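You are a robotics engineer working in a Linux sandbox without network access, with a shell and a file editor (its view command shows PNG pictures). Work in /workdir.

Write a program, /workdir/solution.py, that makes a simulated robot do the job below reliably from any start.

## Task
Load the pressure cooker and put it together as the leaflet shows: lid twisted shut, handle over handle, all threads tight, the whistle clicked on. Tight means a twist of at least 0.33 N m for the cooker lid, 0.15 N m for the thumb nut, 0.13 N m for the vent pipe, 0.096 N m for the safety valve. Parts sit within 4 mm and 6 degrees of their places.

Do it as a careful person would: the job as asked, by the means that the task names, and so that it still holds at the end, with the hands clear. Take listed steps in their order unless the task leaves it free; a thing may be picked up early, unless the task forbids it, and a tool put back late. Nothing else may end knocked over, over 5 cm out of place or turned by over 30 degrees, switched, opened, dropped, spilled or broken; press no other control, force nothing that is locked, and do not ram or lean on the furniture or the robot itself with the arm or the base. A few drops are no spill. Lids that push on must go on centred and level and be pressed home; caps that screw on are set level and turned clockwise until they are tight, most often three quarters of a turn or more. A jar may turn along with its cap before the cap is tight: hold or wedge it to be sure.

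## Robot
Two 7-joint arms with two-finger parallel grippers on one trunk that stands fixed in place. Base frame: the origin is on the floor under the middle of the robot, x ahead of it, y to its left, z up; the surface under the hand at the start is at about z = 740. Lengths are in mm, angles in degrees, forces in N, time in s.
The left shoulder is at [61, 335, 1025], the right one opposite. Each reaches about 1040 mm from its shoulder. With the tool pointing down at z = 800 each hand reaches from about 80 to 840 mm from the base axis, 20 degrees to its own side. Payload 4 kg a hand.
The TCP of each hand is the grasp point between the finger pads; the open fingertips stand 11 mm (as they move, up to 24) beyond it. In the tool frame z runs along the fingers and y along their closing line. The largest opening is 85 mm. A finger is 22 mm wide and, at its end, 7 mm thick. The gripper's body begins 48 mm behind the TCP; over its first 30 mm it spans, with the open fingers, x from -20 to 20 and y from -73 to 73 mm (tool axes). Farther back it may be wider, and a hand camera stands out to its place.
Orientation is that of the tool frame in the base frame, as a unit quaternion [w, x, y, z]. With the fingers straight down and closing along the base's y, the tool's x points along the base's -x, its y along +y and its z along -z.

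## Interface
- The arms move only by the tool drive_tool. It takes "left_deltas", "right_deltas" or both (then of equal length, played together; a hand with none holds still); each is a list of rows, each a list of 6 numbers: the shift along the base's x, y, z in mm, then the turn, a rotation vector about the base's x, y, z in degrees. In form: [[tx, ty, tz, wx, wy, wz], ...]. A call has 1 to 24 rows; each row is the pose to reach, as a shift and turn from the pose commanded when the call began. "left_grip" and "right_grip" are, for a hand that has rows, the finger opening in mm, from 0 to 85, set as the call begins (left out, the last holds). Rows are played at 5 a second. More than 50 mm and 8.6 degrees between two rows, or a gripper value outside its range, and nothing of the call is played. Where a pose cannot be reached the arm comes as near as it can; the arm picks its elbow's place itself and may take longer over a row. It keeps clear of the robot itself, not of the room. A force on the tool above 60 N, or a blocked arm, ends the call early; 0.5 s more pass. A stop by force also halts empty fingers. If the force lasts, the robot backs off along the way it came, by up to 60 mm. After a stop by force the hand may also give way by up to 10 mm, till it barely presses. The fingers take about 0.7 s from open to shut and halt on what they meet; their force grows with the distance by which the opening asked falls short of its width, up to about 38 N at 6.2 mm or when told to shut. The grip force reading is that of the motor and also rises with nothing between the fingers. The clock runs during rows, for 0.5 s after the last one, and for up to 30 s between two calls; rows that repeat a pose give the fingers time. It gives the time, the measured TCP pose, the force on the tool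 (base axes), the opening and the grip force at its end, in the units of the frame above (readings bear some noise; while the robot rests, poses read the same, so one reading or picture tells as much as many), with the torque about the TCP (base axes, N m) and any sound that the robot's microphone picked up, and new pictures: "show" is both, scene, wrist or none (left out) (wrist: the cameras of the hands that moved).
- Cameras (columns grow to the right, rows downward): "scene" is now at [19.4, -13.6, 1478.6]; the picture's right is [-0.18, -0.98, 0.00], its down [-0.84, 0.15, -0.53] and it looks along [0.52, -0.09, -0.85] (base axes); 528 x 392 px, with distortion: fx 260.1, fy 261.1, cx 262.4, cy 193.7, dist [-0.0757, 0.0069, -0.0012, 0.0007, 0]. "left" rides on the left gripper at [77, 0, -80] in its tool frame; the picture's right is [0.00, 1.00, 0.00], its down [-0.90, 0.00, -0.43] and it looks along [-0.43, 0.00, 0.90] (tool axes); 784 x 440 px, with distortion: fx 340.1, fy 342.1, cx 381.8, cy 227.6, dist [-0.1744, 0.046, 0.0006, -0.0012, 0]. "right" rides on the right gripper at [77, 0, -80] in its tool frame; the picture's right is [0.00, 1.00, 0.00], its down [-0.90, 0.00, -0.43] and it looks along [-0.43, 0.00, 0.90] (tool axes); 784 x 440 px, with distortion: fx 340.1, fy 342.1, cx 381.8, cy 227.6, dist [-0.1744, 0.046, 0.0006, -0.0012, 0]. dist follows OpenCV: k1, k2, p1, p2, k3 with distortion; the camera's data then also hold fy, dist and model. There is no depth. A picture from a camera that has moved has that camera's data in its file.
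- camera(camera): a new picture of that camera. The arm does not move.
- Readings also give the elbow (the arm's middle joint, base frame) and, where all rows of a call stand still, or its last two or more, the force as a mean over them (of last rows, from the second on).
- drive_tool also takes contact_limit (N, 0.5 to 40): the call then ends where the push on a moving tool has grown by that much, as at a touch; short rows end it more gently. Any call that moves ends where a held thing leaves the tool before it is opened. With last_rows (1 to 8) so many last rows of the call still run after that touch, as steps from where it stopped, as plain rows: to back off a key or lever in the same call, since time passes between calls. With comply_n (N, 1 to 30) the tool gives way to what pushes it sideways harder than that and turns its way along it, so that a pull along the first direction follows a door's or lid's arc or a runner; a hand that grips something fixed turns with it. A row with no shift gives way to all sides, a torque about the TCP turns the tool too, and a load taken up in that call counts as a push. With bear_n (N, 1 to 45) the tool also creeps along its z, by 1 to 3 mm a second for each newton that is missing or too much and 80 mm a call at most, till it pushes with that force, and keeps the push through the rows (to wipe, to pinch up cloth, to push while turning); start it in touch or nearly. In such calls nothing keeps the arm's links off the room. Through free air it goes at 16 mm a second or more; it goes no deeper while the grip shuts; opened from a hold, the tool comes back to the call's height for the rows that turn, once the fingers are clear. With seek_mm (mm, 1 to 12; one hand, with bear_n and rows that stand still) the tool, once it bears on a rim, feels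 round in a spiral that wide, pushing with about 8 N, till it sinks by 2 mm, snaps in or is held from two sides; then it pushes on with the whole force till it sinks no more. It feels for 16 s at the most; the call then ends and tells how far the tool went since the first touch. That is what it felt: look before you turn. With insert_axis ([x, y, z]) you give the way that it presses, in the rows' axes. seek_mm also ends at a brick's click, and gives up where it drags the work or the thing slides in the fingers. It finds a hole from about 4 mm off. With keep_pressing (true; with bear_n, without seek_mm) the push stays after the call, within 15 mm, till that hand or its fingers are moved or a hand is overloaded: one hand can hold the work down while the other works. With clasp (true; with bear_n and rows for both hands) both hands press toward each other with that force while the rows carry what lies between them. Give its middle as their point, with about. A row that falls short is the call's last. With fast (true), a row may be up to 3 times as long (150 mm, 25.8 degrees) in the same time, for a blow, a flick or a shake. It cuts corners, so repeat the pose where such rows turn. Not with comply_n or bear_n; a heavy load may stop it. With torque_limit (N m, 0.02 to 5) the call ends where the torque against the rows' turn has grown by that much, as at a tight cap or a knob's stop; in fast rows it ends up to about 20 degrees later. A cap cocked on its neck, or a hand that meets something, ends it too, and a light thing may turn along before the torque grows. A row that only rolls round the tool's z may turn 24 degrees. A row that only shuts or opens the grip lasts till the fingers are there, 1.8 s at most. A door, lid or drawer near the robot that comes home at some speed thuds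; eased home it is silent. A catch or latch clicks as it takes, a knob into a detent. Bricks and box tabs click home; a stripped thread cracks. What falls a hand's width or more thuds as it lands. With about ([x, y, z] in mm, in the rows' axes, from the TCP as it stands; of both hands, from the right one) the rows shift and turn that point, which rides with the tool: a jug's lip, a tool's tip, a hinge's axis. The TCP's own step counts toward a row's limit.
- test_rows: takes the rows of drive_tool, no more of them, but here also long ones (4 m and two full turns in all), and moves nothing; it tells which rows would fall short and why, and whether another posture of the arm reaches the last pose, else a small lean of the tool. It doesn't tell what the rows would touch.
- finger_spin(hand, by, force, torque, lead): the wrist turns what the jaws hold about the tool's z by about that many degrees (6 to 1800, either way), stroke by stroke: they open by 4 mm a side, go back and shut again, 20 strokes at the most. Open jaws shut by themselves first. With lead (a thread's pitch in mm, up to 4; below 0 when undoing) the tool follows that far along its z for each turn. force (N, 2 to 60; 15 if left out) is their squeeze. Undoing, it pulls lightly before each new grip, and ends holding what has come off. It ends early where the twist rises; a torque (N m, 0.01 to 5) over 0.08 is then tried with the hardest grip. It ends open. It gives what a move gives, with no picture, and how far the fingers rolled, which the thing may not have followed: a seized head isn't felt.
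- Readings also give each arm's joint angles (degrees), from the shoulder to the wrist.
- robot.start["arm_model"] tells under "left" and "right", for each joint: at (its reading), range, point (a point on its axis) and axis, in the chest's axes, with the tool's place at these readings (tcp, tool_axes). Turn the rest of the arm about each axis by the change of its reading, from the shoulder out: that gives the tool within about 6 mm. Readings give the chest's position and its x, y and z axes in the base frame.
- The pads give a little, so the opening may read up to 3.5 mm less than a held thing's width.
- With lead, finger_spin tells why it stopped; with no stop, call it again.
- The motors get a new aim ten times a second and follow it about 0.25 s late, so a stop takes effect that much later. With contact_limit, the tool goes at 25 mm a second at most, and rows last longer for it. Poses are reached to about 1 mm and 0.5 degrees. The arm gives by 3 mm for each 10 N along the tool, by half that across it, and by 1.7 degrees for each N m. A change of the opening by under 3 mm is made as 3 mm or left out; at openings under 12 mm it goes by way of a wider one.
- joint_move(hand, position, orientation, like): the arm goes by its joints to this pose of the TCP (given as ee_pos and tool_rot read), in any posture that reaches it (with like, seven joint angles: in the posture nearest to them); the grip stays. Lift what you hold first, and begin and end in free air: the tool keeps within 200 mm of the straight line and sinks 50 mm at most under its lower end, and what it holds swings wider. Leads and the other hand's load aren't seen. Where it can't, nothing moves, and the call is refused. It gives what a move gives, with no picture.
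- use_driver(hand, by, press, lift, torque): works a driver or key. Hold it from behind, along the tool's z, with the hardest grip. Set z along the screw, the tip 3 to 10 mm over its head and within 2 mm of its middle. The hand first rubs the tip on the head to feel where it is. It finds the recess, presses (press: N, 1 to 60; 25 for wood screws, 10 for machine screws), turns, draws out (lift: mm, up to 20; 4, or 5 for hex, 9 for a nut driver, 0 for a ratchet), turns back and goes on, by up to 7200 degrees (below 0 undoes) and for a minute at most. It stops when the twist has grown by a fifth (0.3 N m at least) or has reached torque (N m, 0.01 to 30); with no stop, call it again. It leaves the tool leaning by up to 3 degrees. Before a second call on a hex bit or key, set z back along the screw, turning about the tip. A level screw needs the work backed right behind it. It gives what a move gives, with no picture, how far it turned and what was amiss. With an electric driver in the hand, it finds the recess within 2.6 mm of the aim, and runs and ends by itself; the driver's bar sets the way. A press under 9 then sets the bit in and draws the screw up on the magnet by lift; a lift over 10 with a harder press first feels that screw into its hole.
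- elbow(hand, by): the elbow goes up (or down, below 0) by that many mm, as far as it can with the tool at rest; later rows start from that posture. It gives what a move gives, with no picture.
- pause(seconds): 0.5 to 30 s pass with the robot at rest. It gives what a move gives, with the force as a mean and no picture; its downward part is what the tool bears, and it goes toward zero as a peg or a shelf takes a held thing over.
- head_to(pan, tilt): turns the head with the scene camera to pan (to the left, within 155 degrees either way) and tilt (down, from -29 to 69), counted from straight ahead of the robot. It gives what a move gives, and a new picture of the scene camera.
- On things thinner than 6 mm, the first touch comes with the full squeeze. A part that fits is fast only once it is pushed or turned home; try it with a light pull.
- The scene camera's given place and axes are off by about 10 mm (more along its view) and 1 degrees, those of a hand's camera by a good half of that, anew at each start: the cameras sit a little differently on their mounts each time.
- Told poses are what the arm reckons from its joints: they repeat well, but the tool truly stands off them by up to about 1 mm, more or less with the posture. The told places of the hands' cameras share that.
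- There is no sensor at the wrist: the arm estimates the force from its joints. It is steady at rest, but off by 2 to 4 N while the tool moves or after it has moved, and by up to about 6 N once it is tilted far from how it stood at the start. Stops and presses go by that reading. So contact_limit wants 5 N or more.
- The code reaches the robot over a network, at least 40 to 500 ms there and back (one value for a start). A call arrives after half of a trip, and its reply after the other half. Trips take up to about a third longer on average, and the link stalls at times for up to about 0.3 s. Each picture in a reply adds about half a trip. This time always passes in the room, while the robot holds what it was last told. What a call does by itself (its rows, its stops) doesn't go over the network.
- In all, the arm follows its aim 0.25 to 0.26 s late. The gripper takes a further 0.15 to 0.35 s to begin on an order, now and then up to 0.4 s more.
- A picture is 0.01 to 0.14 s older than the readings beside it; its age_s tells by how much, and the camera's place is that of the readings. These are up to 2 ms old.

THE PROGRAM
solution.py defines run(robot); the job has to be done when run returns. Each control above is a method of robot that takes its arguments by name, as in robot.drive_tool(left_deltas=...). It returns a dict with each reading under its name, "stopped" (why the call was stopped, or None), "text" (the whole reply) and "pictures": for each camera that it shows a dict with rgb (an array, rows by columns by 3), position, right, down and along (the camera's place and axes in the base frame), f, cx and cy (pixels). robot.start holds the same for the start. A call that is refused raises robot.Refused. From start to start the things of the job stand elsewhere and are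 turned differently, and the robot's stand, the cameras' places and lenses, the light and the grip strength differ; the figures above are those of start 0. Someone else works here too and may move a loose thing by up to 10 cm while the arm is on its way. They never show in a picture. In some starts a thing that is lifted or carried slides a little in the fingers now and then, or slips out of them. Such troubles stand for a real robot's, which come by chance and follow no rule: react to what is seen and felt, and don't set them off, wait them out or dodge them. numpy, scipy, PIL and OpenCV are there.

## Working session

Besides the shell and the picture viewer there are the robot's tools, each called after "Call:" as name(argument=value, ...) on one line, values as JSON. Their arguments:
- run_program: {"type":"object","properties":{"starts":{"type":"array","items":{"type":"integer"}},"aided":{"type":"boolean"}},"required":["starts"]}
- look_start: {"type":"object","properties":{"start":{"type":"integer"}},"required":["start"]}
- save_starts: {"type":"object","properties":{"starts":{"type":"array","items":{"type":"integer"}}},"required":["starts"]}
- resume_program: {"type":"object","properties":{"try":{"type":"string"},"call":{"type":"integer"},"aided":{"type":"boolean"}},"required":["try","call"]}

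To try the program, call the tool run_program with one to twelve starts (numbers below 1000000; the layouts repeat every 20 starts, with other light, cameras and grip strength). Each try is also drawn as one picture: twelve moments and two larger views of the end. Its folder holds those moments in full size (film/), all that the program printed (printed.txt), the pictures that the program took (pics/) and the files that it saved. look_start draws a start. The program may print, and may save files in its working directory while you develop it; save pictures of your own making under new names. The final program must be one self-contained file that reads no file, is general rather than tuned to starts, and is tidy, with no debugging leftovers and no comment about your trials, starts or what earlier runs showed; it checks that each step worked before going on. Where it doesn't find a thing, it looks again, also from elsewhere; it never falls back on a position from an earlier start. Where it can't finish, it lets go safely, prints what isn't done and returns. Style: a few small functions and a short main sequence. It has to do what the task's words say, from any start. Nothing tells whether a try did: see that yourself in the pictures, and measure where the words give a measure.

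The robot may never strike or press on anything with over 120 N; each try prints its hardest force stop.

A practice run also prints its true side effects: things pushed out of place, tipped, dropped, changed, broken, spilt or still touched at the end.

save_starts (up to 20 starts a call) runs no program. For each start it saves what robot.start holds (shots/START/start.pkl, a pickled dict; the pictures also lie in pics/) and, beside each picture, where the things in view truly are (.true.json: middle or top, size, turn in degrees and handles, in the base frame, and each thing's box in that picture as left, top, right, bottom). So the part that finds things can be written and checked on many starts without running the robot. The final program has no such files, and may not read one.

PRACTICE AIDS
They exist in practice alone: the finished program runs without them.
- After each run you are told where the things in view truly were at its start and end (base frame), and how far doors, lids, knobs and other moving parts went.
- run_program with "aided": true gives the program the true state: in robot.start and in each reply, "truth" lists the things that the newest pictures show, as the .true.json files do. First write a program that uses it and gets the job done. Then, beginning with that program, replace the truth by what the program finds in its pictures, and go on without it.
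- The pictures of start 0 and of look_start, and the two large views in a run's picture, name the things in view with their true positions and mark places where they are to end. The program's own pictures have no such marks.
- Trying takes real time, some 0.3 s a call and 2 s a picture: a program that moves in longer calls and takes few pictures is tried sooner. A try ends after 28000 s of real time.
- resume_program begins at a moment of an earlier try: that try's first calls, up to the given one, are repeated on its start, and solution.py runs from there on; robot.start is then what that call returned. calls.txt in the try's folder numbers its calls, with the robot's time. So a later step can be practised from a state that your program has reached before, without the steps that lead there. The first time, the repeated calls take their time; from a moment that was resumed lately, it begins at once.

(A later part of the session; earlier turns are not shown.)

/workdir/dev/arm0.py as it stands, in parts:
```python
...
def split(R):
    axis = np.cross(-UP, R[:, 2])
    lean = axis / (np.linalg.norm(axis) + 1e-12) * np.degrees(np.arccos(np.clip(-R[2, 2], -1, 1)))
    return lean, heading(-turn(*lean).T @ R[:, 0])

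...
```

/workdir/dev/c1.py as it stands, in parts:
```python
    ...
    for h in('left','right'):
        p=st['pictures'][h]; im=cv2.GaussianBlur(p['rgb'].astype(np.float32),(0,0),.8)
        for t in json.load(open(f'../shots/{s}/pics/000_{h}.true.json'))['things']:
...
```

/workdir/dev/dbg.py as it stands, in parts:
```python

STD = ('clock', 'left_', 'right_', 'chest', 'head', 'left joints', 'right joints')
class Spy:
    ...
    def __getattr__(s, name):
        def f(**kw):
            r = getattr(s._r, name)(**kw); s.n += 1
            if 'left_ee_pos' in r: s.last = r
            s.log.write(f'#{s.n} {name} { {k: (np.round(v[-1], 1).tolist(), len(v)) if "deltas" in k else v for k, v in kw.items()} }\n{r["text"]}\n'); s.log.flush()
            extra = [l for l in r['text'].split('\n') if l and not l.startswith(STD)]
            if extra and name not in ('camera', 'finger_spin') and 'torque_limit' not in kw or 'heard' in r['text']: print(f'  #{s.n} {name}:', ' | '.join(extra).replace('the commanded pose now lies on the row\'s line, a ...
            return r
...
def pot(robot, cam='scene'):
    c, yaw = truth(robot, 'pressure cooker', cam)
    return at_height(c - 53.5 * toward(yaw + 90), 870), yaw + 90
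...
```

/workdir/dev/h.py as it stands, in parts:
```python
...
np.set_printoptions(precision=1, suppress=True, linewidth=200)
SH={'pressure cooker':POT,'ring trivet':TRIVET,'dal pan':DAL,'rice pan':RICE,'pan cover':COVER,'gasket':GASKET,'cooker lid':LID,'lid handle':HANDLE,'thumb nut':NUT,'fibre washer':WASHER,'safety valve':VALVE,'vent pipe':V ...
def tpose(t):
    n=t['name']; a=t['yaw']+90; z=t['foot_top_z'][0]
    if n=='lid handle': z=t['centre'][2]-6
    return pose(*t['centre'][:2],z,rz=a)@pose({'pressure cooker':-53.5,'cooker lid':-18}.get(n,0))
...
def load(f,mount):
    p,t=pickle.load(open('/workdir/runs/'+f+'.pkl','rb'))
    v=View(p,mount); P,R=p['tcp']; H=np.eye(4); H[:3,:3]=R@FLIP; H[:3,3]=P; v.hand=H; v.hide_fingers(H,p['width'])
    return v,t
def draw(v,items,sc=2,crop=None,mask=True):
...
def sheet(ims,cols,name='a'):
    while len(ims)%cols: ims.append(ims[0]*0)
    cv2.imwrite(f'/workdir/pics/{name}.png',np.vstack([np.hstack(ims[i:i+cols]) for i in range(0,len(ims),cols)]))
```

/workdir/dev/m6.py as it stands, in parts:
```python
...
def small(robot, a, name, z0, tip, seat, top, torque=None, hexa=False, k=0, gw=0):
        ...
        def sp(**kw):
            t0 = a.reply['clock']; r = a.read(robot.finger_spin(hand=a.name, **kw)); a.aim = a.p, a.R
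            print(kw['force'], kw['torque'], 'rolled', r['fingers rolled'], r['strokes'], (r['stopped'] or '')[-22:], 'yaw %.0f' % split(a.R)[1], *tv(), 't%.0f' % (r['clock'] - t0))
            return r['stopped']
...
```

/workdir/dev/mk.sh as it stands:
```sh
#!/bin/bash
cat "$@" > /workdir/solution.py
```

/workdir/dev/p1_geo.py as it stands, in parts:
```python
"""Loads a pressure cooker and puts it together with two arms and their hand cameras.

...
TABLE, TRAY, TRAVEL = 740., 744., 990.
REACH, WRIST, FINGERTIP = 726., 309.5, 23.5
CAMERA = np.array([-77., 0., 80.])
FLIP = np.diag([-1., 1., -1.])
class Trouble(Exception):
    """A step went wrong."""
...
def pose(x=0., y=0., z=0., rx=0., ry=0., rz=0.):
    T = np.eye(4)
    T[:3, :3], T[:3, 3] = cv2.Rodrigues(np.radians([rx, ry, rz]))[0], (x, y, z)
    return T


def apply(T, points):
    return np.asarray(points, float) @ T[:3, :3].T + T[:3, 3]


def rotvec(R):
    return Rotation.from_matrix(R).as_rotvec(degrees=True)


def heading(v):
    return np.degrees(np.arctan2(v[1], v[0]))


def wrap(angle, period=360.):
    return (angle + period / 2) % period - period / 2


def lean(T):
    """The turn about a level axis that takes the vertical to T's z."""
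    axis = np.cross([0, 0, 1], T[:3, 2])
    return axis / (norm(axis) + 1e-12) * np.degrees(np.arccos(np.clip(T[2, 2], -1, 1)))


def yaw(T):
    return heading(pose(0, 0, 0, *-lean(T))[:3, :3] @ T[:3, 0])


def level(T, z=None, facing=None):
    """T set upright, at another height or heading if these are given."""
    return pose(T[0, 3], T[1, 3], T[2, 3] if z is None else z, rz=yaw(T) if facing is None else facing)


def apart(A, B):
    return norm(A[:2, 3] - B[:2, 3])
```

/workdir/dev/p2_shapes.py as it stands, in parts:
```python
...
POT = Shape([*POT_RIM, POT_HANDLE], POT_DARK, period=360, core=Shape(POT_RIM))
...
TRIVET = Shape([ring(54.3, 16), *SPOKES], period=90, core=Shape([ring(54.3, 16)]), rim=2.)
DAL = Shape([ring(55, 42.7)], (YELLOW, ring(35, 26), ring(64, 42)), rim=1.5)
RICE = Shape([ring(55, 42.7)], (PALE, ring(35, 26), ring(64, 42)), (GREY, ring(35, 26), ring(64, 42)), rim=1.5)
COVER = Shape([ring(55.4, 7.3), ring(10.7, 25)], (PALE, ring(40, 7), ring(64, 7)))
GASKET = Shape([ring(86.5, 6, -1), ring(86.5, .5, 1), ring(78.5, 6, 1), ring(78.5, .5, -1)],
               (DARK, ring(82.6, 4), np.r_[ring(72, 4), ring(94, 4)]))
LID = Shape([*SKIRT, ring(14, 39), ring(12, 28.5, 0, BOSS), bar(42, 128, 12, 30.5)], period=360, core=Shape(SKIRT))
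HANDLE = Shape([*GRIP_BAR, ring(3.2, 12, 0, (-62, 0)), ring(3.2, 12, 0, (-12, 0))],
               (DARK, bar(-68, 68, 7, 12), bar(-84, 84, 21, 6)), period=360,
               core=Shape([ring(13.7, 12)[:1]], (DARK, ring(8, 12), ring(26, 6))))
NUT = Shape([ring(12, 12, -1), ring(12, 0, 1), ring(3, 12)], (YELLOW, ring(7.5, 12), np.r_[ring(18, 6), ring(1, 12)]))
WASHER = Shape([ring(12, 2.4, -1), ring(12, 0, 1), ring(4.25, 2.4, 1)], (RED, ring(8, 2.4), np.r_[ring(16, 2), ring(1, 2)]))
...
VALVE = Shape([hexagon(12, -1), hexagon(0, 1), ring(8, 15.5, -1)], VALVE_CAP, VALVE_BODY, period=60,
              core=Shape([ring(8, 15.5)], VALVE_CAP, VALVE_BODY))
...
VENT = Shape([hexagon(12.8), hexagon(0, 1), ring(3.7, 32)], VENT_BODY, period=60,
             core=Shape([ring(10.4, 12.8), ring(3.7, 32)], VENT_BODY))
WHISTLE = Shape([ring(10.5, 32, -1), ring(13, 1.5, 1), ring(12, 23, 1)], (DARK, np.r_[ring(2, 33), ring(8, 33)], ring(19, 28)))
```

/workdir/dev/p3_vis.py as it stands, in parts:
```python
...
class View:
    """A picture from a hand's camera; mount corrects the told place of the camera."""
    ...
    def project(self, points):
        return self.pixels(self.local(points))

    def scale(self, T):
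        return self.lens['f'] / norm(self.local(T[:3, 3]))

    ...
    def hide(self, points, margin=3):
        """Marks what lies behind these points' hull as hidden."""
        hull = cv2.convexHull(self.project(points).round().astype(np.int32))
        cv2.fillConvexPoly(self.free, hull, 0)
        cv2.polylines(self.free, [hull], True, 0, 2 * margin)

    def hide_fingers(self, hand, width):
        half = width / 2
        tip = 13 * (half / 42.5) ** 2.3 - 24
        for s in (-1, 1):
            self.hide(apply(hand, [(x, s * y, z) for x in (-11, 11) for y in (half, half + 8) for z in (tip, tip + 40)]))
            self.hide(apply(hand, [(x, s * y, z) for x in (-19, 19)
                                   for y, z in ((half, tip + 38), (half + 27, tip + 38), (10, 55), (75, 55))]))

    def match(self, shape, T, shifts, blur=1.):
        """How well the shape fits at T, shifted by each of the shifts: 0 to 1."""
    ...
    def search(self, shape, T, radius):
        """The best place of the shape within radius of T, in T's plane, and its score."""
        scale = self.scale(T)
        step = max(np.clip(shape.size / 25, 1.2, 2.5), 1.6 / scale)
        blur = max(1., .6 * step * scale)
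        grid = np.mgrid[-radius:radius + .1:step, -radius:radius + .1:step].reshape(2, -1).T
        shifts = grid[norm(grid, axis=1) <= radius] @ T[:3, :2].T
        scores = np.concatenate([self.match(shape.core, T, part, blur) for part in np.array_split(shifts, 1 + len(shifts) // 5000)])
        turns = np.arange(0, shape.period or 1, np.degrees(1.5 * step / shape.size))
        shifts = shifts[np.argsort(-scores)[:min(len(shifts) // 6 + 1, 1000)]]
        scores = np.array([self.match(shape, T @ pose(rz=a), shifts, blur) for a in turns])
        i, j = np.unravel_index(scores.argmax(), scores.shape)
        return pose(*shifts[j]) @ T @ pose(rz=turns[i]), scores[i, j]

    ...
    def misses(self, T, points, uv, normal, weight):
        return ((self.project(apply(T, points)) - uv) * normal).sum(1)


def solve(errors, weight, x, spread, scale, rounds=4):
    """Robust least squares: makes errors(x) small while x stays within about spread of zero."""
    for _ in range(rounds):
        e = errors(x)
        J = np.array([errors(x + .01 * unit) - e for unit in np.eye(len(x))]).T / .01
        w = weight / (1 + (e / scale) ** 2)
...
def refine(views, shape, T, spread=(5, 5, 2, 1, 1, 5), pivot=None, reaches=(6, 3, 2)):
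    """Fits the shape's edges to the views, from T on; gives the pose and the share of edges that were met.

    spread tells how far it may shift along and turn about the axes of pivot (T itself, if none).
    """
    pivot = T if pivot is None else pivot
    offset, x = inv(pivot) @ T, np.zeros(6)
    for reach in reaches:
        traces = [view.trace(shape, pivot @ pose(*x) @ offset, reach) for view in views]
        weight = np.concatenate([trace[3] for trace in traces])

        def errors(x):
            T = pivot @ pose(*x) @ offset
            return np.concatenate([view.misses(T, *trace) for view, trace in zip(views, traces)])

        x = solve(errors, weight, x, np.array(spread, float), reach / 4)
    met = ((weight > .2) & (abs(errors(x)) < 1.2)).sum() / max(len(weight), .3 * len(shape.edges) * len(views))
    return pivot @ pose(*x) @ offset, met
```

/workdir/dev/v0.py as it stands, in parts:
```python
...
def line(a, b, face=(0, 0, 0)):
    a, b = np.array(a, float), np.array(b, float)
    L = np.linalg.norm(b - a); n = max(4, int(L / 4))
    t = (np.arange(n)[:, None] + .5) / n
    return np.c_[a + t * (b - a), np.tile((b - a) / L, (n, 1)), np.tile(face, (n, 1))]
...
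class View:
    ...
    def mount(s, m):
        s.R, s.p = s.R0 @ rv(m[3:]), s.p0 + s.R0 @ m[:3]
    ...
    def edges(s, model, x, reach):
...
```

```bash
cd /workdir/dev; cat > p4_cal.py <<'E'

def calibrate(views, shape, T):
    """Finds how the camera truly sits on its hand from views of one thing near T.

    Gives the mount, the thing's pose and the worst view's share of edges that were met.
    """
    def errors(x):
        for view in views:
            view.pose = view.told @ pose(*x[:6])
        return np.concatenate([view.misses(T @ pose(*x[6:]), *trace) for view, trace in zip(views, traces)])

    x, spread = np.zeros(12), np.array([6, 6, 10, .7, .7, .7, 30, 30, .3, .1, .1, 5])
    for reach in (50, 10, 6, 3, 2):
        if reach > 10:
            found = [max((view.search(shape.core, T @ pose(z=z), reach) for z in range(-24, 25, 6)), key=lambda f: f[1])[0]
                     for view in views]
            traces = [view.trace(shape.core, place, 4) for view, place in zip(views, found)]
        else:
            traces = [view.trace(shape, T @ pose(*x[6:]), reach) for view in views]
        x = solve(errors, np.concatenate([trace[3] for trace in traces]), x, spread, reach / 4, rounds=6)
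        errors(x)
    T = T @ pose(*x[6:])
    return pose(*x[:6]), level(T), min(view.met(shape, T) for view in views)

E
python3 - <<'E'
p='/workdir/dev/p3_vis.py'; s=open(p).read()
s=s.replace("""        return ((self.project(apply(T, points)) - uv) * normal).sum(1)
""","""        return ((self.project(apply(T, points)) - uv) * normal).sum(1)

    def met(self, shape, T):
        \"\"\"The share of the shape's edge points that lie on edges of the picture.\"\"\"
        trace = self.trace(shape, T, 3)
        good = (trace[3] > .2) & (abs(self.misses(T, *trace)) < 1 + .25 * self.scale(T))
        return good.sum() / max(len(good), .25 * len(shape.edges))
""")
s=s.replace("""    met = ((weight > .2) & (abs(errors(x)) < 1.2)).sum() / max(len(weight), .3 * len(shape.edges) * len(views))
    return pivot @ pose(*x) @ offset, met
""","""    T = pivot @ pose(*x) @ offset
    return T, min(view.met(shape, T) for view in views)
""")
s=s.replace("gives the pose and the share of edges that were met.","gives the pose and the worst view's share of edges met.")
s=s.replace("turns = np.arange(0, shape.period or 1, np.degrees(1.5 * step / shape.size))","turns = wrap(np.arange(0, shape.period or 1, np.degrees(1.5 * step / shape.size)), shape.period or 360)")
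s=s.replace("tip = 13 * (half / 42.5) ** 2.3 - 24","tip = 15 * (half / 42.5) ** 2.3 - 23")
open(p,'w').write(s)
E
cat > p5_arm.py <<'E'

# ---------------------------------------------------------------- moving

class Arm:
    def __init__(self, robot, name):
        self.robot, self.name = robot, name
        self.side = 1 if name == 'left' else -1
        self.shoulder = np.array([61., 335. * self.side, 1025.])
        self.mount, self.part, self.held, self.heard = np.eye(4), None, None, ''
        self.read(robot.start)

    def read(self, reply):
        def get(key):
            return np.array(reply[f'{self.name}_{key}'], float)

        self.pose = pose(*get('ee_pos'))
        self.pose[:3, :3] = Rotation.from_quat(np.roll(get('tool_rot'), -1)).as_matrix() @ FLIP
        self.aim, self.width, self.joints = self.pose, float(get('gripper_width')), get('joint angles')
        self.force, self.torque = get('contact_force'), get('torque')
        self.heard += ' '.join(line for line in reply['text'].split('\n') if line.startswith('heard'))
        return reply

    def bearing(self, T):
        return heading(T[:3, 3] - self.shoulder)

    def easy_yaw(self, T):
        """The yaw at T that puts the wrist in the middle of its range."""
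        return self.bearing(T) + 180

    def overreach(self, T):
        return norm(apply(T, [0, 0, WRIST]) - self.shoulder) - REACH

    def within_reach(self, T):
        back = pose(rz=self.bearing(T))[:3, 0] * -3
        for _ in range(100):
            if self.overreach(T) < -4:
                break
            T = pose(*back) @ T
        return T

    def drive(self, path, grip=None, **options):
        """Plays one row for each pose; tells whether they were played to their end."""
        aim = self.aim
        options[self.name + '_deltas'] = [[*(T - aim)[:3, 3].tolist(), *rotvec(T[:3, :3] @ aim[:3, :3].T).tolist()] for T in path]
        if grip is not None:
            options[self.name + '_grip'] = float(grip)
        reply = self.read(self.robot.drive_tool(**options))
        whole = not reply['stopped'] and 'short by' not in reply['text']
        if whole and 'bear_n' not in options:
            self.aim = path[-1]
        if self.part and (self.width < self.part.width - 2.5 or 'left the tool' in reply['text']):
            name, self.part = self.part.name, None
            raise Trouble(f'the {name} slipped from the fingers')
        return whole

    def move(self, *goals, step=45., swing=8., rest=0, **options):
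        """Goes in straight lines through the goals, turning the way that the wrist allows."""
        path, start, roll = [], self.aim, self.joints[6]
        for goal in goals:
            spin = wrap(yaw(goal) - yaw(start))
            roll -= self.side * (spin - wrap(self.bearing(goal) - self.bearing(start)))
            if abs(roll) > 190:
                spin, roll = spin + 360 * self.side * np.sign(roll), wrap(roll)
            way, tilt = (goal - start)[:3, 3], lean(goal) - lean(start)
            rows = int(np.ceil(max(1, norm(way) / step, np.hypot(spin, norm(tilt)) / swing)))
            path += [pose(*start[:3, 3] + t * way, *lean(start) + t * tilt) @ pose(rz=yaw(start) + t * spin)
                     for t in np.arange(1, rows + 1) / rows]
            start = goal
        path += [start] * rest
        return all(self.drive(path[i:i + 24], **options) for i in range(0, len(path), 24))

    def go(self, *goals, **options):
        if not self.move(*goals, **options):
            raise Trouble(f'the {self.name} arm did not get where it was sent')

    def travel(self, goal, **options):
        """Goes up, across and down, over everything if the way is long."""
        def raised(T):
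            return self.within_reach(pose(z=max(0, height - T[2, 3])) @ T)

        height = TRAVEL if apart(self.aim, goal) > 150 else min(TRAVEL, max(self.aim[2, 3], goal[2, 3]))
        stops = [raised(T) for T in (self.aim, goal) if T[2, 3] < height - 1]
        self.go(*stops, goal, step=30 if self.part else 45, rest=1, **options)

    def rise(self, by, **options):
        return self.move(self.within_reach(pose(z=by) @ self.aim), step=25, **options)

    def lower(self, by, force=6, step=2.):
        """Goes down until it touches, by so much at most."""
        return not self.move(pose(z=-by) @ self.aim, step=step, contact_limit=force)

    def grip(self, opening):
        if opening:
            self.part = None
        self.move(self.aim, grip=opening)
        return self.width

    def park(self):
        goal = pose(400, 400 * self.side, 1080, rz=120 * self.side)
        if self.aim[2, 3] < TRAVEL:
            self.rise(TRAVEL - self.aim[2, 3])
        if self.joints[6] < 0 and apart(self.aim, goal) > 1:
            turn = np.roll(Rotation.from_matrix(goal[:3, :3] @ FLIP).as_quat(), 1)
            try:
                self.read(self.robot.joint_move(hand=self.name, position=goal[:3, 3].tolist(), orientation=turn.tolist(),
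                                                like=[-10, 12, 0, 85, 0, 85, 50]))
            except self.robot.Refused:
                pass
        self.move(goal)

    def vantage(self, target, distance, facing=None, aside=0., pitch=0.):
        """A pose from which the camera has the target well in view."""
        facing = self.easy_yaw(target) if facing is None else facing
        out = pose(rz=self.bearing(target))[:3, 1]
        sight = np.array([.3, aside, -.95])
        for away in range(0, 41, 4):
            T = pose(*target[:3, 3], *-away * out) @ pose(rz=facing) @ pose(ry=-pitch) @ pose(*-distance * sight / norm(sight) - CAMERA)
            if self.overreach(T) < -8:
                break
        return self.within_reach(T)

    def look(self, place=None, **options):
        """Takes a picture, from place if one is given, and measures anew how a held part lies in the hand."""
        if place is not None:
            self.travel(place, **options)
        view = View(self.robot.camera(camera=self.name)['pictures'][self.name], self.mount)
        view.hide_fingers(self.pose, self.width)
        if self.part:
            shape, T = self.part.shape, self.pose @ self.held
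            fits = [refine([view], shape, start, (2, .5, 1.5, 1, 3, 2), self.pose @ pose(z=-18), reaches)
                    for start, reaches in ((T, (5, 3, 2)), (T, (16, 8, 4, 2)), (view.search(shape, T, 10)[0], (8, 4, 2)))]
            T, met = max(fits, key=lambda fit: fit[1] + .08 * (fit is fits[0]))
            if met > .4:
                self.held = inv(self.pose) @ T
            view.hide(apply(self.pose @ self.held, self.part.hull), 5)
        return view

E
cat > d0.py <<'E'

import pickle
np.set_printoptions(precision=1, suppress=True, linewidth=200)
STD = ('clock', 'left_', 'right_', 'chest', 'head', 'left joints', 'right joints', 'taken', 'fingers rolled', 'strokes')
LOG = open('dev.txt', 'w')
def log(*a):
    print(*a, file=LOG, flush=True)
class Spy:
    def __init__(s, robot):
        s._r, s.start, s.Refused, s.n, s.truth, s.clock = robot, robot.start, robot.Refused, 0, [], 0
        s.log = open('log.txt', 'w')
    def __getattr__(s, name):
        def f(**kw):
            try: r = getattr(s._r, name)(**kw)
            except s.Refused as e:
                log('  REFUSED', name, e); raise
            s.n += 1; s.clock = r.get('clock', s.clock)
            if r.get('pictures'): s.truth = r.get('truth') or []
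            s.log.write(f'#{s.n} {name} { {k: (np.round(v[-1], 1).tolist(), len(v)) if "deltas" in k else v for k, v in kw.items()} }\n{r["text"]}\n'); s.log.flush()
            extra = [l for l in r['text'].split('\n') if l and not l.startswith(STD) and not ('changed by as much' in l and 'hand on' not in l)]
            if extra: log(f'  #{s.n} {name}:', ' | '.join(extra).replace('the commanded pose now lies on the row\'s line, as far along as the tool got', '').replace('the commanded pose is now the measured one', '')[:200])
            return r
        return f
def tpose(t):
    n = t['name']; z = t['foot_top_z'][0]
    if t['tilt'] and n not in ('pressure cooker', 'cooker lid'): z = t['centre'][2] - t['size'][2] / 2 + .5
    return pose(*t['centre'][:2], z, rz=t['yaw'] + 90) @ pose({'pressure cooker': -53.5, 'cooker lid': -18}.get(n, 0))
def fmt(T):
    return '[%.1f %.1f %.1f] y%.1f t%.1f' % (*T[:3, 3], yaw(T), norm(lean(T)))
def versus(robot, name, T, period=0):
    ts = [t for t in robot.truth if t['name'] == name]
    if not ts: return fmt(T)
    t = min(ts, key=lambda t: norm((tpose(t) - T)[:3, 3])); P = tpose(t)
    return fmt(T) + ' err %s' % (T - P)[:3, 3] + (' %.1f' % wrap(yaw(T) - yaw(P), period) if period else '') + (' tt%d' % t['tilt'] if t['tilt'] else '')
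_look = Arm.look
def look(self, place=None, **options):
    before = self.held
    view = _look(self, place, **options)
    view.n = self.robot.n
    lens = {k: v for k, v in view.lens.items() if k != 'rgb'}
    part = self.part and self.part.name
    pickle.dump(dict(lens=lens, png=cv2.imencode('.png', view.lens['rgb'])[1], hand=self.pose, width=self.width, mount=self.mount, arm=self.name,
                     part=part, before=before, held=self.held, truth=self.robot.truth), open('v%04d.pkl' % view.n, 'wb'))
    if part: log(f'  #{view.n} held', fmt(self.held), '|', versus(self.robot, part, self.pose @ self.held, self.part.shape.period))
    return view
Arm.look = look
E
cat > d1.py <<'E'

SH={'pressure cooker':POT,'ring trivet':TRIVET,'dal pan':DAL,'rice pan':RICE,'pan cover':COVER,'gasket':GASKET,'cooker lid':LID,'lid handle':HANDLE,'thumb nut':NUT,'fibre washer':WASHER,'safety valve':VALVE,'vent pipe':VENT,'whistle weight':WHISTLE}
CALIBRATION = ((-100, 320, 0, 0), (-90, 210, .35, -15), (-30, 200, -.3, 10), (30, 300, 0, -20), (90, 210, .3, 0), (100, 320, -.4, 10))
def run(robot):
    robot = Spy(robot)
    L, R = Arm(robot, 'left'), Arm(robot, 'right')
    L.park(); R.park(); log(L.joints, R.joints)
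    r = robot.head_to(pan=0, tilt=55); pickle.dump((r['pictures']['scene'], r['truth']), open('scene.pkl', 'wb'))
    T = {}
    for t in robot.truth: T.setdefault(t['name'], tpose(t))
    P, score = View(r['pictures']['scene'], np.eye(4)).search(POT, pose(500, 0, TABLE), 300)
    log('scene', versus(robot, 'pressure cooker', P, 360), score)
    for arm, names in ((L, ('pan cover', 'cooker lid', 'lid handle', 'thumb nut', 'fibre washer', 'safety valve')), (R, ('ring trivet', 'dal pan', 'rice pan', 'gasket', 'vent pipe', 'whistle weight'))):
        top = P @ pose(z=125)
        views = [arm.look(arm.vantage(top, d, arm.easy_yaw(top) + arm.side * a, s, p), grip=85) for a, d, s, p in CALIBRATION]
        arm.mount, Q, met = calibrate(views, POT, P)
        log(arm.name, 'cal', views[0].n, arm.mount[:3, 3], rotvec(arm.mount[:3, :3]).round(2).tolist(), versus(robot, 'pressure cooker', Q, 360), 'met %.2f' % met)
        for y, z in ((227, 1120), (400, 1020)):
            v = arm.look(arm.within_reach(pose(P[0, 3], P[1, 3] + y * arm.side, z, rz=90 * arm.side)))
            log('survey', v.n)
            for t in robot.truth: T[t['name']] = tpose(t)
        for n in names:
            sh = SH[n]; top = T[n] @ pose(z=sh.edges[:, 2].max())
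            v1 = arm.look(arm.vantage(top, 170 + 1.5 * sh.size, aside=.3), grip=85)
            Q, score = v1.search(sh, level(T[n], facing=0), 25)
            h = level(top, facing=arm.easy_yaw(top)) @ pose(0, -sh.size * (n in ('ring trivet', 'dal pan', 'rice pan', 'gasket')), 55 + .5 * sh.size)
            v2 = arm.look(arm.within_reach(h), grip=38)
            Q, met = refine([v1, v2], sh, Q, (5, 5, 3, 3, 3, 5) if sh.size > 20 else (5, 5, 2, .5, .5, 8))
            log(n, v1.n, v2.n, versus(robot, n, Q, sh.period), 'score %.2f met %.2f' % (score, met))
        arm.park(); log(arm.joints)
    log('clock', robot.clock)
E
./mk.sh p1_geo.py p2_shapes.py p3_vis.py p4_cal.py p5_arm.py d0.py d1.py; cd /tmp && python3 -c "
import sys; sys.path.insert(0,'/workdir'); import solution"
```

```text
(no output)
```

Call:
run_program(starts=[21,22,27,30,31,34], aided=true)

```text
start 21: the program ran to its end; ended at 127 s after 88 calls; force stops 0; side effects: none; picture: runs/020_start21/film.png
truly, at the start (base frame, mm): pressure cooker middle [592.0, -19.0, 805.0], turned -91.0 degrees; ring trivet middle [488.0, -202.0, 752.0], turned -91.0 degrees; dal pan middle [648.0, -231.0, 765.0], turned -91.0 degrees; rice pan middle [492.0, -360.0, 765.0], turned -91.0 degrees; pan cover middle [489.0, 234.0, 757.0], turned -93.0 degrees; gasket middle [648.0, -231.0, 755.0], turned -91.0 degrees; lid handle middle [640.0, 188.0, 758.0], turned -93.0 degrees; fibre washer middle [466.0, 438.0, 753.0], turned -93.0 degrees; fibre washer middle [464.0, 386.0, 753.0], turned -93.0 degrees; cooker lid middle [647.0, 340.0, 770.0], turned 177.0 degrees; thumb nut middle [519.0, 432.0, 750.0], turned -93.0 degrees; thumb nut middle [517.0, 380.0, 750.0], turned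 -93.0 degrees; vent pipe middle [696.0, -390.0, 760.0], turned -91.0 degrees; safety valve middle [477.0, 331.0, 752.0], turned -93.0 degrees; whistle weight middle [621.0, -389.0, 761.0], turned -91.0 degrees; cooker lid tray middle [586.0, 311.0, 746.0], turned -93.0 degrees
truly, at the end (base frame, mm): pressure cooker middle [592.0, -19.0, 805.0], turned -91.0 degrees; ring trivet middle [488.0, -202.0, 752.0], turned -91.0 degrees; dal pan middle [648.0, -231.0, 765.0], turned -91.0 degrees; rice pan middle [492.0, -360.0, 765.0], turned -91.0 degrees; pan cover middle [489.0, 234.0, 757.0], turned -93.0 degrees; gasket middle [648.0, -231.0, 755.0], turned -91.0 degrees; lid handle middle [640.0, 188.0, 758.0], turned -93.0 degrees; fibre washer middle [466.0, 438.0, 753.0], turned -93.0 degrees; fibre washer middle [464.0, 386.0, 753.0], turned -93.0 degrees; cooker lid middle [647.0, 340.0, 770.0], turned 177.0 degrees; thumb nut middle [519.0, 432.0, 750.0], turned -93.0 degrees; thumb nut middle [517.0, 380.0, 750.0], turned -93.0 degrees; vent pipe middle [696.0, -390.0, 760.0], turned -91.0 degrees; safety valve middle [477.0, 331.0, 752.0], turned -93.0 degrees; whistle weight middle [621.0, -389.0, 761.0], turned -91.0 degrees; cooker lid tray middle [586.0, 311.0, 746.0], turned -93.0 degrees

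start 22: the program ran to its end; ended at 124 s after 88 calls; force stops 0; side effects: none; picture: runs/020_start22/film.png
truly, at the start (base frame, mm): pressure cooker middle [484.0, 18.0, 805.0], turned -75.0 degrees; ring trivet middle [348.0, -214.0, 752.0], turned -94.0 degrees; dal pan middle [506.0, -252.0, 765.0], turned -94.0 degrees; rice pan middle [343.0, -372.0, 765.0], turned -94.0 degrees; pan cover middle [367.0, 251.0, 757.0], turned -85.0 degrees; gasket middle [506.0, -252.0, 755.0], turned -94.0 degrees; lid handle middle [603.0, 207.0, 758.0], turned 88.0 degrees; fibre washer middle [317.0, 450.0, 753.0], turned -85.0 degrees; fibre washer middle [321.0, 398.0, 753.0], turned -85.0 degrees; cooker lid middle [509.0, 378.0, 770.0], turned -175.0 degrees; thumb nut middle [370.0, 452.0, 750.0], turned -85.0 degrees; thumb nut middle [374.0, 400.0, 750.0], turned -85.0 degrees; vent pipe middle [546.0, -413.0, 760.0], turned -94.0 degrees; safety valve middle [312.0, 356.0, 752.0], turned 21.0 degrees; whistle weight middle [471.0, -408.0, 761.0], turned -94.0 degrees; cooker pans tray middle [438.0, -300.0, 746.0], turned -94.0 degrees
truly, at the end (base frame, mm): pressure cooker middle [484.0, 18.0, 805.0], turned -75.0 degrees; ring trivet middle [348.0, -214.0, 752.0], turned -94.0 degrees; dal pan middle [506.0, -252.0, 765.0], turned -94.0 degrees; rice pan middle [343.0, -372.0, 765.0], turned -94.0 degrees; pan cover middle [367.0, 251.0, 757.0], turned -85.0 degrees; gasket middle [506.0, -252.0, 755.0], turned -94.0 degrees; lid handle middle [603.0, 207.0, 758.0], turned 88.0 degrees; fibre washer middle [317.0, 450.0, 753.0], turned -85.0 degrees; fibre washer middle [321.0, 398.0, 753.0], turned -85.0 degrees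; cooker lid middle [509.0, 378.0, 770.0], turned -175.0 degrees; thumb nut middle [370.0, 452.0, 750.0], turned -85.0 degrees; thumb nut middle [374.0, 400.0, 750.0], turned -85.0 degrees; vent pipe middle [546.0, -413.0, 760.0], turned -94.0 degrees; safety valve middle [312.0, 356.0, 752.0], turned 21.0 degrees; whistle weight middle [471.0, -408.0, 761.0], turned -94.0 degrees; cooker lid tray middle [452.0, 341.0, 746.0], turned -85.0 degrees

start 27: the program ran to its end; ended at 158 s after 88 calls; force stops 0; side effects: none; picture: runs/020_start27/film.png
truly, at the start (base frame, mm): pressure cooker middle [563.0, -79.0, 805.0], turned -94.0 degrees; ring trivet middle [435.0, -313.0, 752.0], turned -87.0 degrees; dal pan middle [596.0, -332.0, 765.0], turned -87.0 degrees; rice pan middle [448.0, -470.0, 765.0], turned -87.0 degrees; pan cover middle [439.0, 130.0, 757.0], turned -95.0 degrees; gasket middle [596.0, -332.0, 755.0], turned -87.0 degrees; lid handle middle [705.0, 59.0, 756.0], turned 83.0 degrees; fibre washer middle [426.0, 335.0, 753.0], turned -95.0 degrees; fibre washer middle [421.0, 283.0, 753.0], turned -95.0 degrees; cooker lid middle [602.0, 229.0, 770.0], turned 175.0 degrees; thumb nut middle [478.0, 327.0, 750.0], turned -95.0 degrees; thumb nut middle [473.0, 275.0, 750.0], turned -95.0 degrees; vent pipe middle [654.0, -488.0, 760.0], turned -87.0 degrees; safety valve middle [469.0, 228.0, 752.0], turned -118.0 degrees; whistle weight middle [579.0, -491.0, 761.0], turned -87.0 degrees; cooker pans tray middle [534.0, -388.0, 746.0], turned -87.0 degrees
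truly, at the end (base frame, mm): pressure cooker middle [563.0, -79.0, 805.0], turned -94.0 degrees; ring trivet middle [435.0, -313.0, 752.0], turned -87.0 degrees; dal pan middle [596.0, -332.0, 765.0], turned -87.0 degrees; rice pan middle [448.0, -470.0, 765.0], turned -87.0 degrees; pan cover middle [439.0, 130.0, 757.0], turned -95.0 degrees; gasket middle [596.0, -332.0, 755.0], turned -87.0 degrees; lid handle middle [705.0, 59.0, 756.0], turned 83.0 degrees; fibre washer middle [426.0, 335.0, 753.0], turned -95.0 degrees; fibre washer middle [421.0, 283.0, 753.0], turned -95.0 degrees; cooker lid middle [602.0, 229.0, 770.0], turned 175.0 degrees; thumb nut middle [478.0, 327.0, 750.0], turned -95.0 degrees; thumb nut middle [473.0, 275.0, 750.0], turned -95.0 degrees; vent pipe middle [654.0, -488.0, 760.0], turned -87.0 degrees; safety valve middle [469.0, 228.0, 752.0], turned -118.0 degrees; whistle weight middle [579.0, -491.0, 761.0], turned -87.0 degrees; cooker pans tray middle [534.0, -388.0, 746.0], turned -87.0 degrees

start 30: the program ran to its end; ended at 132 s after 88 calls; force stops 0; side effects: none; picture: runs/020_start30/film.png
truly, at the start (base frame, mm): pressure cooker middle [632.0, 143.0, 805.0], turned -86.0 degrees; ring trivet middle [502.0, -107.0, 752.0], turned -95.0 degrees; dal pan middle [659.0, -149.0, 765.0], turned -95.0 degrees; rice pan middle [494.0, -265.0, 765.0], turned -95.0 degrees; pan cover middle [501.0, 344.0, 757.0], turned -94.0 degrees; gasket middle [659.0, -149.0, 755.0], turned -95.0 degrees; lid handle middle [651.0, 297.0, 758.0], turned -94.0 degrees; fibre washer middle [481.0, 549.0, 753.0], turned -94.0 degrees; fibre washer middle [478.0, 497.0, 753.0], turned -94.0 degrees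; cooker lid middle [661.0, 449.0, 770.0], turned 176.0 degrees; thumb nut middle [534.0, 543.0, 750.0], turned -94.0 degrees; thumb nut middle [531.0, 491.0, 750.0], turned -94.0 degrees; vent pipe middle [695.0, -311.0, 760.0], turned -95.0 degrees; safety valve middle [538.0, 426.0, 752.0], turned -44.0 degrees; whistle weight middle [621.0, -304.0, 761.0], turned -95.0 degrees; cooker pans tray middle [590.0, -196.0, 746.0], turned -95.0 degrees
truly, at the end (base frame, mm): pressure cooker middle [632.0, 143.0, 805.0], turned -86.0 degrees; ring trivet middle [502.0, -107.0, 752.0], turned -95.0 degrees; dal pan middle [659.0, -149.0, 765.0], turned -95.0 degrees; rice pan middle [494.0, -265.0, 765.0], turned -95.0 degrees; pan cover middle [501.0, 344.0, 757.0], turned -94.0 degrees; gasket middle [659.0, -149.0, 755.0], turned -95.0 degrees; lid handle middle [651.0, 297.0, 758.0], turned -94.0 degrees; fibre washer middle [481.0, 549.0, 753.0], turned -94.0 degrees; fibre washer middle [478.0, 497.0, 753.0], turned -94.0 degrees; cooker lid middle [661.0, 449.0, 770.0], turned 176.0 degrees; thumb nut middle [534.0, 543.0, 750.0], turned -94.0 degrees; thumb nut middle [531.0, 491.0, 750.0], turned -94.0 degrees; vent pipe middle [695.0, -311.0, 760.0], turned -95.0 degrees; safety valve middle [538.0, 426.0, 752.0], turned -44.0 degrees; whistle weight middle [621.0, -304.0, 761.0], turned -95.0 degrees; cooker lid tray middle [599.0, 420.0, 746.0], turned -94.0 degrees

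start 31: the program ran to its end; ended at 122 s after 88 calls; force stops 0; side effects: none; picture: runs/020_start31/film.png
truly, at the start (base frame, mm): pressure cooker middle [588.0, -120.0, 805.0], turned -93.0 degrees; ring trivet middle [448.0, -358.0, 752.0], turned -87.0 degrees; dal pan middle [609.0, -378.0, 765.0], turned -87.0 degrees; rice pan middle [461.0, -516.0, 765.0], turned -87.0 degrees; pan cover middle [453.0, 165.0, 757.0], turned -88.0 degrees; gasket middle [609.0, -378.0, 755.0], turned -87.0 degrees; lid handle middle [671.0, 105.0, 758.0], turned -92.0 degrees; fibre washer middle [415.0, 367.0, 753.0], turned -88.0 degrees; fibre washer middle [417.0, 315.0, 753.0], turned -88.0 degrees; cooker lid middle [603.0, 284.0, 770.0], turned -178.0 degrees; thumb nut middle [468.0, 366.0, 750.0], turned -88.0 degrees; thumb nut middle [470.0, 314.0, 750.0], turned -88.0 degrees; vent pipe middle [667.0, -534.0, 760.0], turned -87.0 degrees; safety valve middle [466.0, 255.0, 752.0], turned 135.0 degrees; whistle weight middle [592.0, -537.0, 761.0], turned -87.0 degrees; cooker pans tray middle [548.0, -434.0, 746.0], turned -87.0 degrees
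truly, at the end (base frame, mm): pressure cooker middle [588.0, -120.0, 805.0], turned -93.0 degrees; ring trivet middle [448.0, -358.0, 752.0], turned -87.0 degrees; dal pan middle [609.0, -378.0, 765.0], turned -87.0 degrees; rice pan middle [461.0, -516.0, 765.0], turned -87.0 degrees; pan cover middle [453.0, 165.0, 757.0], turned -88.0 degrees; gasket middle [609.0, -378.0, 755.0], turned -87.0 degrees; lid handle middle [671.0, 105.0, 758.0], turned -92.0 degrees; fibre washer middle [415.0, 367.0, 753.0], turned -88.0 degrees; fibre washer middle [417.0, 315.0, 753.0], turned -88.0 degrees; cooker lid middle [603.0, 284.0, 770.0], turned -178.0 degrees; thumb nut middle [468.0, 366.0, 750.0], turned -88.0 degrees; thumb nut middle [470.0, 314.0, 750.0], turned -88.0 degrees; vent pipe middle [667.0, -534.0, 760.0], turned -87.0 degrees; safety valve middle [466.0, 255.0, 752.0], turned 135.0 degrees; whistle weight middle [592.0, -537.0, 761.0], turned -87.0 degrees; cooker pans tray middle [548.0, -434.0, 746.0], turned -87.0 degrees

start 34: the program ran to its end; ended at 132 s after 88 calls; force stops 0; side effects: none; picture: runs/020_start34/film.png
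truly, at the start (base frame, mm): pressure cooker middle [667.0, 90.0, 805.0], turned -101.0 degrees; ring trivet middle [539.0, -119.0, 752.0], turned -91.0 degrees; dal pan middle [698.0, -149.0, 765.0], turned -91.0 degrees; rice pan middle [542.0, -277.0, 765.0], turned -91.0 degrees; pan cover middle [544.0, 322.0, 757.0], turned -91.0 degrees; gasket middle [698.0, -149.0, 755.0], turned -91.0 degrees; lid handle middle [696.0, 281.0, 758.0], turned -91.0 degrees; fibre washer middle [516.0, 526.0, 753.0], turned -91.0 degrees; fibre washer middle [515.0, 474.0, 753.0], turned -91.0 degrees; cooker lid middle [699.0, 433.0, 770.0], turned 179.0 degrees; thumb nut middle [569.0, 522.0, 750.0], turned -91.0 degrees; thumb nut middle [568.0, 470.0, 750.0], turned -91.0 degrees; vent pipe middle [747.0, -308.0, 760.0], turned -91.0 degrees; safety valve middle [526.0, 403.0, 752.0], turned 74.0 degrees; whistle weight middle [672.0, -306.0, 761.0], turned -91.0 degrees; cooker pans tray middle [633.0, -201.0, 746.0], turned -91.0 degrees
truly, at the end (base frame, mm): pressure cooker middle [667.0, 90.0, 805.0], turned -101.0 degrees; ring trivet middle [539.0, -119.0, 752.0], turned -91.0 degrees; dal pan middle [698.0, -149.0, 765.0], turned -91.0 degrees; rice pan middle [542.0, -277.0, 765.0], turned -91.0 degrees; pan cover middle [544.0, 322.0, 757.0], turned -91.0 degrees; gasket middle [698.0, -149.0, 755.0], turned -91.0 degrees; lid handle middle [696.0, 281.0, 758.0], turned -91.0 degrees; fibre washer middle [516.0, 526.0, 753.0], turned -91.0 degrees; fibre washer middle [515.0, 474.0, 753.0], turned -91.0 degrees; cooker lid middle [699.0, 433.0, 770.0], turned 179.0 degrees; thumb nut middle [569.0, 522.0, 750.0], turned -91.0 degrees; thumb nut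 middle [568.0, 470.0, 750.0], turned -91.0 degrees; vent pipe middle [747.0, -308.0, 760.0], turned -91.0 degrees; safety valve middle [526.0, 403.0, 752.0], turned 74.0 degrees; whistle weight middle [672.0, -306.0, 761.0], turned -91.0 degrees; cooker lid tray middle [638.0, 402.0, 746.0], turned -91.0 degrees
```

```bash
cd /workdir/runs; for s in 21 22 27 30 31 34; do echo == $s; cat 020_start$s/dev.txt | grep -v survey | sed 's/\[[0-9.]* -\?[0-9.]* [0-9.]*\] y-\?[0-9.]* //; s/  */ /g'; done
```

```text
== 21
[-14.4 5.1 -2.5 94.8 0. 80. 71.7] [-57.2 9.7 -53.1 93.8 7.8 80.4 63. ]
scene t0.0 err [-25.6 -3.3 0. ] 1.0 0.7524214156171288
left cal 5 [ -1.2 -0.6 -11.3] [-0.51, -0.16, -0.49] t0.0 err [-0.5 -0.3 -0.3] 0.2 met 0.89
pan cover 21 23 t0.3 err [-0.4 -0.2 0.2] score 1.00 met 0.93
cooker lid 25 27 t0.3 err [-0.4 0.7 -0.4] 0.3 score 0.88 met 0.83
lid handle 29 31 t1.5 err [-10.7 7.9 0. ] 0.2 score 0.44 met 0.07
thumb nut 33 35 t0.1 err [-0.3 0.7 1.5] score 0.96 met 0.77
fibre washer 37 39 t0.0 err [-0.1 0.5 0.7] score 0.96 met 0.80
safety valve 41 43 t0.1 err [-0.9 0.6 -1.1] 0.3 score 0.93 met 0.97
[-5. 4.9 7.8 95.1 -0.8 80.1 73. ]
right cal 47 [-0.9 -1.7 3.6] [-0.09, -0.09, 0.13] t0.0 err [-0.2 -0.4 0.7] 0.1 met 0.95
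ring trivet 63 65 t4.0 err [-0.4 -2.6 -4.9] 1.2 score 1.00 met 0.80
dal pan 67 69 t1.5 err [-2. -2. -0.4] score 0.97 met 0.83
rice pan 71 73 t0.7 err [-0.6 -1. 0.1] score 0.83 met 0.84
gasket 75 77 t0.3 err [ 0.3 -0.1 2.2] score 1.00 met 0.80
vent pipe 79 81 t0.1 err [ 1.4 -0.1 1.2] 0.5 score 0.80 met 0.71
whistle weight 83 85 t0.3 err [1.1 0. 1.2] score 0.92 met 0.81
[-32.4 6.3 -23.3 94.1 2.5 80.1 69. ]
clock 127.0
== 22
[-14.1 5.3 -2.7 94.8 0.4 80.1 71.5] [-55. 9. -50.1 93.8 7.1 80.3 63.9]
scene t0.0 err [ 4.5 -8.2 0. ] 0.2 0.8839157244611084
left cal 5 [ 4.5 -6.6 -2.4] [0.56, -0.09, 0.85] t0.0 err [-0.1 0.4 0.1] -0.5 met 0.88
pan cover 21 23 t0.3 err [-0.4 -0.1 1.3] score 1.00 met 0.87
cooker lid 25 27 t0.3 err [-0.8 0.4 -0.2] -0.1 score 0.97 met 0.85
lid handle 29 31 t2.7 err [-0.3 -0.5 2.2] 0.1 score 0.61 met 0.82
thumb nut 33 35 t0.0 err [-0.2 0.2 0.9] score 0.92 met 0.77
fibre washer 37 39 t0.0 err [0.4 0.8 0.8] score 0.96 met 0.86
safety valve 41 43 t0.1 err [0. 0.7 1.5] -1.2 score 0.93 met 0.83
[-26.2 5.8 -16.1 94.4 1.6 80.1 70.2]
right cal 48 [-2.1 -1.1 -0.6] [0.06, 0.04, 0.26] t0.0 err [-0.2 1. 0.1] -0.4 met 0.95
ring trivet 64 66 t1.7 err [-0.2 0.2 -2.4] -0.2 score 1.00 met 0.80
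dal pan 68 70 t1.6 err [-1.9 -1. -2. ] score 0.98 met 0.86
rice pan 72 74 t1.1 err [-0.3 0.7 0.4] score 0.93 met 0.89
gasket 76 78 t0.2 err [0.2 1.8 1.4] score 1.00 met 0.75
vent pipe 80 82 t0.1 err [0.8 1.3 1. ] 0.6 score 0.80 met 0.70
whistle weight 84 86 t0.3 err [0.4 1.4 0.1] score 0.91 met 0.84
[-6.7 4.7 5.5 95.3 -0.4 79.8 72.3]
clock 124.3
== 27
[-1.8 4.7 11.6 95.3 -1.4 80. 73.4] [-28.3 5.9 -18.4 94.3 1.8 80.1 70. ]
scene t0.0 err [-0.4 9.5 0. ] 0.7 0.8642196161462584
left cal 6 [-1.1 -2. 13.3] [-0.22, -0.18, -0.32] t0.0 err [ 0.2 -0.3 0. ] -0.1 met 0.92
pan cover 22 24 t0.3 err [ 0.2 -0.9 0.5] score 1.00 met 0.92
cooker lid 26 28 t0.3 err [-0.1 -0.4 -0.2] -0.5 score 0.97 met 0.86
lid handle 30 32 t7.8 err [ 0.2 -1.3 2.3] 0.6 tt7 score 0.58 met 0.81
thumb nut 34 36 t0.0 err [ 1.1 -0.3 1.7] score 0.97 met 0.81
fibre washer 38 40 t0.0 err [ 0.2 -0.5 -0.1] score 0.96 met 0.83
safety valve 42 44 t0.1 err [ 0.2 -0.2 -0.8] 2.0 score 0.92 met 0.93
[ 1.7 4.9 15.4 95.2 -1.6 80.2 74. ]
right cal 48 [-3.6 -1.5 0.9] [-0.07, -0.3, -0.13] t0.0 err [-0.3 -0.9 0.5] -0.0 met 0.95
ring trivet 64 66 t1.0 err [-1.3 -1.7 -3. ] -0.2 score 1.00 met 0.84
dal pan 68 70 t1.2 err [-2.1 -2.9 -0.3] score 0.97 met 0.97
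rice pan 72 74 t0.8 err [-1.3 -1.8 0.6] score 0.92 met 0.95
gasket 76 78 t0.4 err [-0.5 -1.7 1.3] score 1.00 met 0.81
vent pipe 80 82 t0.2 err [-0.5 -0.9 1. ] -1.0 score 0.81 met 0.73
whistle weight 84 86 t0.3 err [-0.5 -1.4 1. ] score 0.91 met 0.89
[-21.3 5.6 -10.7 94.5 1.3 80.1 70.6]
clock 157.7
== 30
[-11.7 5.2 0.1 94.7 0. 80.3 71.5] [-23.9 5.6 -13.2 94.5 1.2 80. 70.2]
scene t0.0 err [11.4 7.2 0. ] 0.5 0.8235041954761777
left cal 5 [-4.7 -3.3 -8.8] [-0.62, -0.29, 0.25] t0.0 err [-0.1 -0.4 -0.2] -0.4 met 0.91
pan cover 21 23 t0.4 err [0.3 0.1 0.8] score 1.00 met 0.94
cooker lid 25 27 t0.7 err [-0.4 -1. -1.2] 0.0 score 0.93 met 0.87
lid handle 29 31 t4.6 err [-2.5 -3.9 2. ] 1.9 score 0.58 met 0.27
thumb nut 33 35 t0.0 err [ 0.5 -0.5 0.8] score 0.93 met 0.77
fibre washer 37 39 t0.0 err [ 0.6 -0.1 -0.5] score 0.96 met 0.89
safety valve 41 43 t0.1 err [ 0.1 -0.3 -1.3] -2.1 score 0.90 met 0.90
[-2.5 4.9 10.1 95.3 -0.7 79.8 72.6]
right cal 47 [ 4.7 -6.1 0.3] [-0.43, -0.02, 0.01] t0.0 err [-1.2 1.2 0.3] 8.8 met 0.75
ring trivet 63 65 t1.4 err [-0.6 -0.1 -1.3] -0.4 score 1.00 met 0.84
dal pan 67 69 t0.7 err [-1.8 0. -0.4] score 0.98 met 0.99
rice pan 71 73 t0.6 err [-1. 0.5 0.5] score 0.94 met 0.92
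gasket 75 77 t0.2 err [-0.3 1.6 1.9] score 0.99 met 0.81
vent pipe 79 81 t0.1 err [0.3 1.4 0.4] -1.5 score 0.76 met 0.73
whistle weight 83 85 t0.4 err [-0.1 1. 0.7] score 0.89 met 0.86
[-28.9 6. -19.2 94.4 1.9 80. 69.8]
clock 132.4
== 31
[-6.5 4.9 6.1 95. -0.6 80.1 72.6] [-62.5 12. -61.3 93.2 10.6 81.3 60.1]
scene t0.0 err [16.9 10. 0. ] -0.2 0.8362977833934546
left cal 5 [ -2.8 5.2 -14.7] [-0.55, -0.13, 0.71] t0.0 err [-0.4 -0.9 -0.6] 0.3 met 0.91
pan cover 21 23 t0.4 err [-0.1 0.8 -1. ] score 1.00 met 0.97
cooker lid 25 27 t0.4 err [ 0. -0.2 -0.9] -0.7 score 0.88 met 0.84
lid handle 29 31 t2.5 err [ 0.8 -0.7 1.6] -0.3 score 0.57 met 0.96
thumb nut 33 35 t0.1 err [0.5 0.4 0.7] score 0.86 met 0.81
fibre washer 37 39 t0.0 err [ 0.3 0.8 -0.3] score 0.94 met 0.86
safety valve 41 43 t0.1 err [-0.1 -0.1 -1.6] -1.2 score 0.87 met 0.93
[ 2.8 4.8 16.5 95.3 -1.6 80.1 73.9]
right cal 47 [-8.7 -2.8 -3. ] [0.1, 0.39, 0.58] t0.0 err [-1.2 -1. 0.3] 0.5 met 0.90
ring trivet 63 65 t2.1 err [-1.3 -2.2 -3.5] 0.1 score 1.00 met 0.84
dal pan 67 69 t1.0 err [-1.8 -1.1 0.4] score 0.97 met 0.95
rice pan 71 73 t0.8 err [-1.3 -0.9 0.1] score 0.88 met 0.98
gasket 75 77 t0.3 err [-0.1 -0.3 1.6] score 0.99 met 0.81
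vent pipe 79 81 t0.1 err [0. 0.1 0.4] -0.7 score 0.77 met 0.77
whistle weight 83 85 t0.3 err [-0.3 -0.4 0.2] score 0.87 met 0.86
[-31.3 6.1 -21.8 94.3 2.3 80. 69.2]
clock 121.8
== 34
[-12.4 5.2 -0.4 94.8 -0.1 80.2 71.9] [-29.1 5.8 -19.3 94.5 2. 79.9 69.4]
scene t0.0 err [-19.4 11.6 0. ] -1.2 0.8421159329706811
left cal 5 [ 3. -0.6 4.6] [-0.05, 0.06, 0.08] t0.0 err [-0.7 1.6 -0.1] 0.3 met 0.91
pan cover 21 23 t0.3 err [-0.9 1.3 1. ] score 1.00 met 0.95
cooker lid 25 27 t0.5 err [-1.3 1.7 -0.3] -0.0 score 0.91 met 0.86
lid handle 29 31 t0.6 err [-0.1 12.8 1.7] -180.0 score 0.49 met 0.15
thumb nut 33 35 t0.0 err [-1.4 0.9 1.7] score 0.97 met 0.79
fibre washer 37 39 t0.0 err [-1.4 0.6 0.4] score 0.96 met 0.86
safety valve 41 43 t0.1 err [-0.9 1.3 -0.6] 2.3 score 0.86 met 0.90
[-1.9 4.5 10.8 95.6 -0.8 79.6 72.8]
right cal 47 [ 3. -4.8 2.2] [-0.84, 0.01, 0.31] t0.0 err [-0.4 0.9 0.5] -0.1 met 0.92
ring trivet 63 65 t1.4 err [-0.3 -0.1 -0.9] -0.3 score 1.00 met 0.82
dal pan 67 69 t1.3 err [-1.1 -0.9 -0.3] score 0.98 met 0.90
rice pan 71 73 t1.0 err [-0.2 -0.1 0.8] score 0.93 met 0.89
gasket 75 77 t0.2 err [0.5 1.1 2.4] score 1.00 met 0.82
vent pipe 79 81 t0.1 err [0.7 1.2 1.4] -0.4 score 0.74 met 0.73
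whistle weight 83 85 t0.3 err [-0. 0.2 0. ] score 0.96 met 0.89
[-30.3 6.4 -20.8 93.8 2.3 80.5 69.4]
clock 131.5
```

```bash
cd /workdir/dev; cat >> h.py <<'E'
import glob
def vload(run,n,mount=None):
    d=pickle.load(open(glob.glob(f'/workdir/runs/{run}/v{n:04d}.pkl')[0],'rb'))
    lens=dict(d['lens'],rgb=cv2.imdecode(d['png'],1)); v=View(lens,d['mount'] if mount is None else mount); v.hide_fingers(d['hand'],d['width']); v.d=d; v.hand=d['hand']
    return v
def vnums(run): return sorted(int(f[-8:-4]) for f in glob.glob(f'/workdir/runs/{run}/v*.pkl'))
def vtruth(v,name): return [tpose(t) for t in v.d['truth'] if t['name']==name]
E
cat > u5.py <<'E'
from h import *
ims=[]
for s in (21,30,34):
    v1,v2=vload(f'020_start{s}',29),vload(f'020_start{s}',31)
    P=vtruth(v1,'lid handle')[0]
    Q,sc=v1.search(HANDLE,level(P,facing=0),25); print(sc, v1.match(HANDLE,P,np.zeros((1,3)),2), v1.met(HANDLE,P))
    ims+=[draw(v1,[(HANDLE,Q)],1),draw(v2,[(HANDLE,P)],1)]
sheet(ims,2)
E
python3 u5.py
```

```text
0.44138423853976916 [0.4] 0.8083333333333333
0.5751759868734456 [0.5] 0.7916666666666666
0.49072871692662884 [0.3] 0.6916666666666667
```

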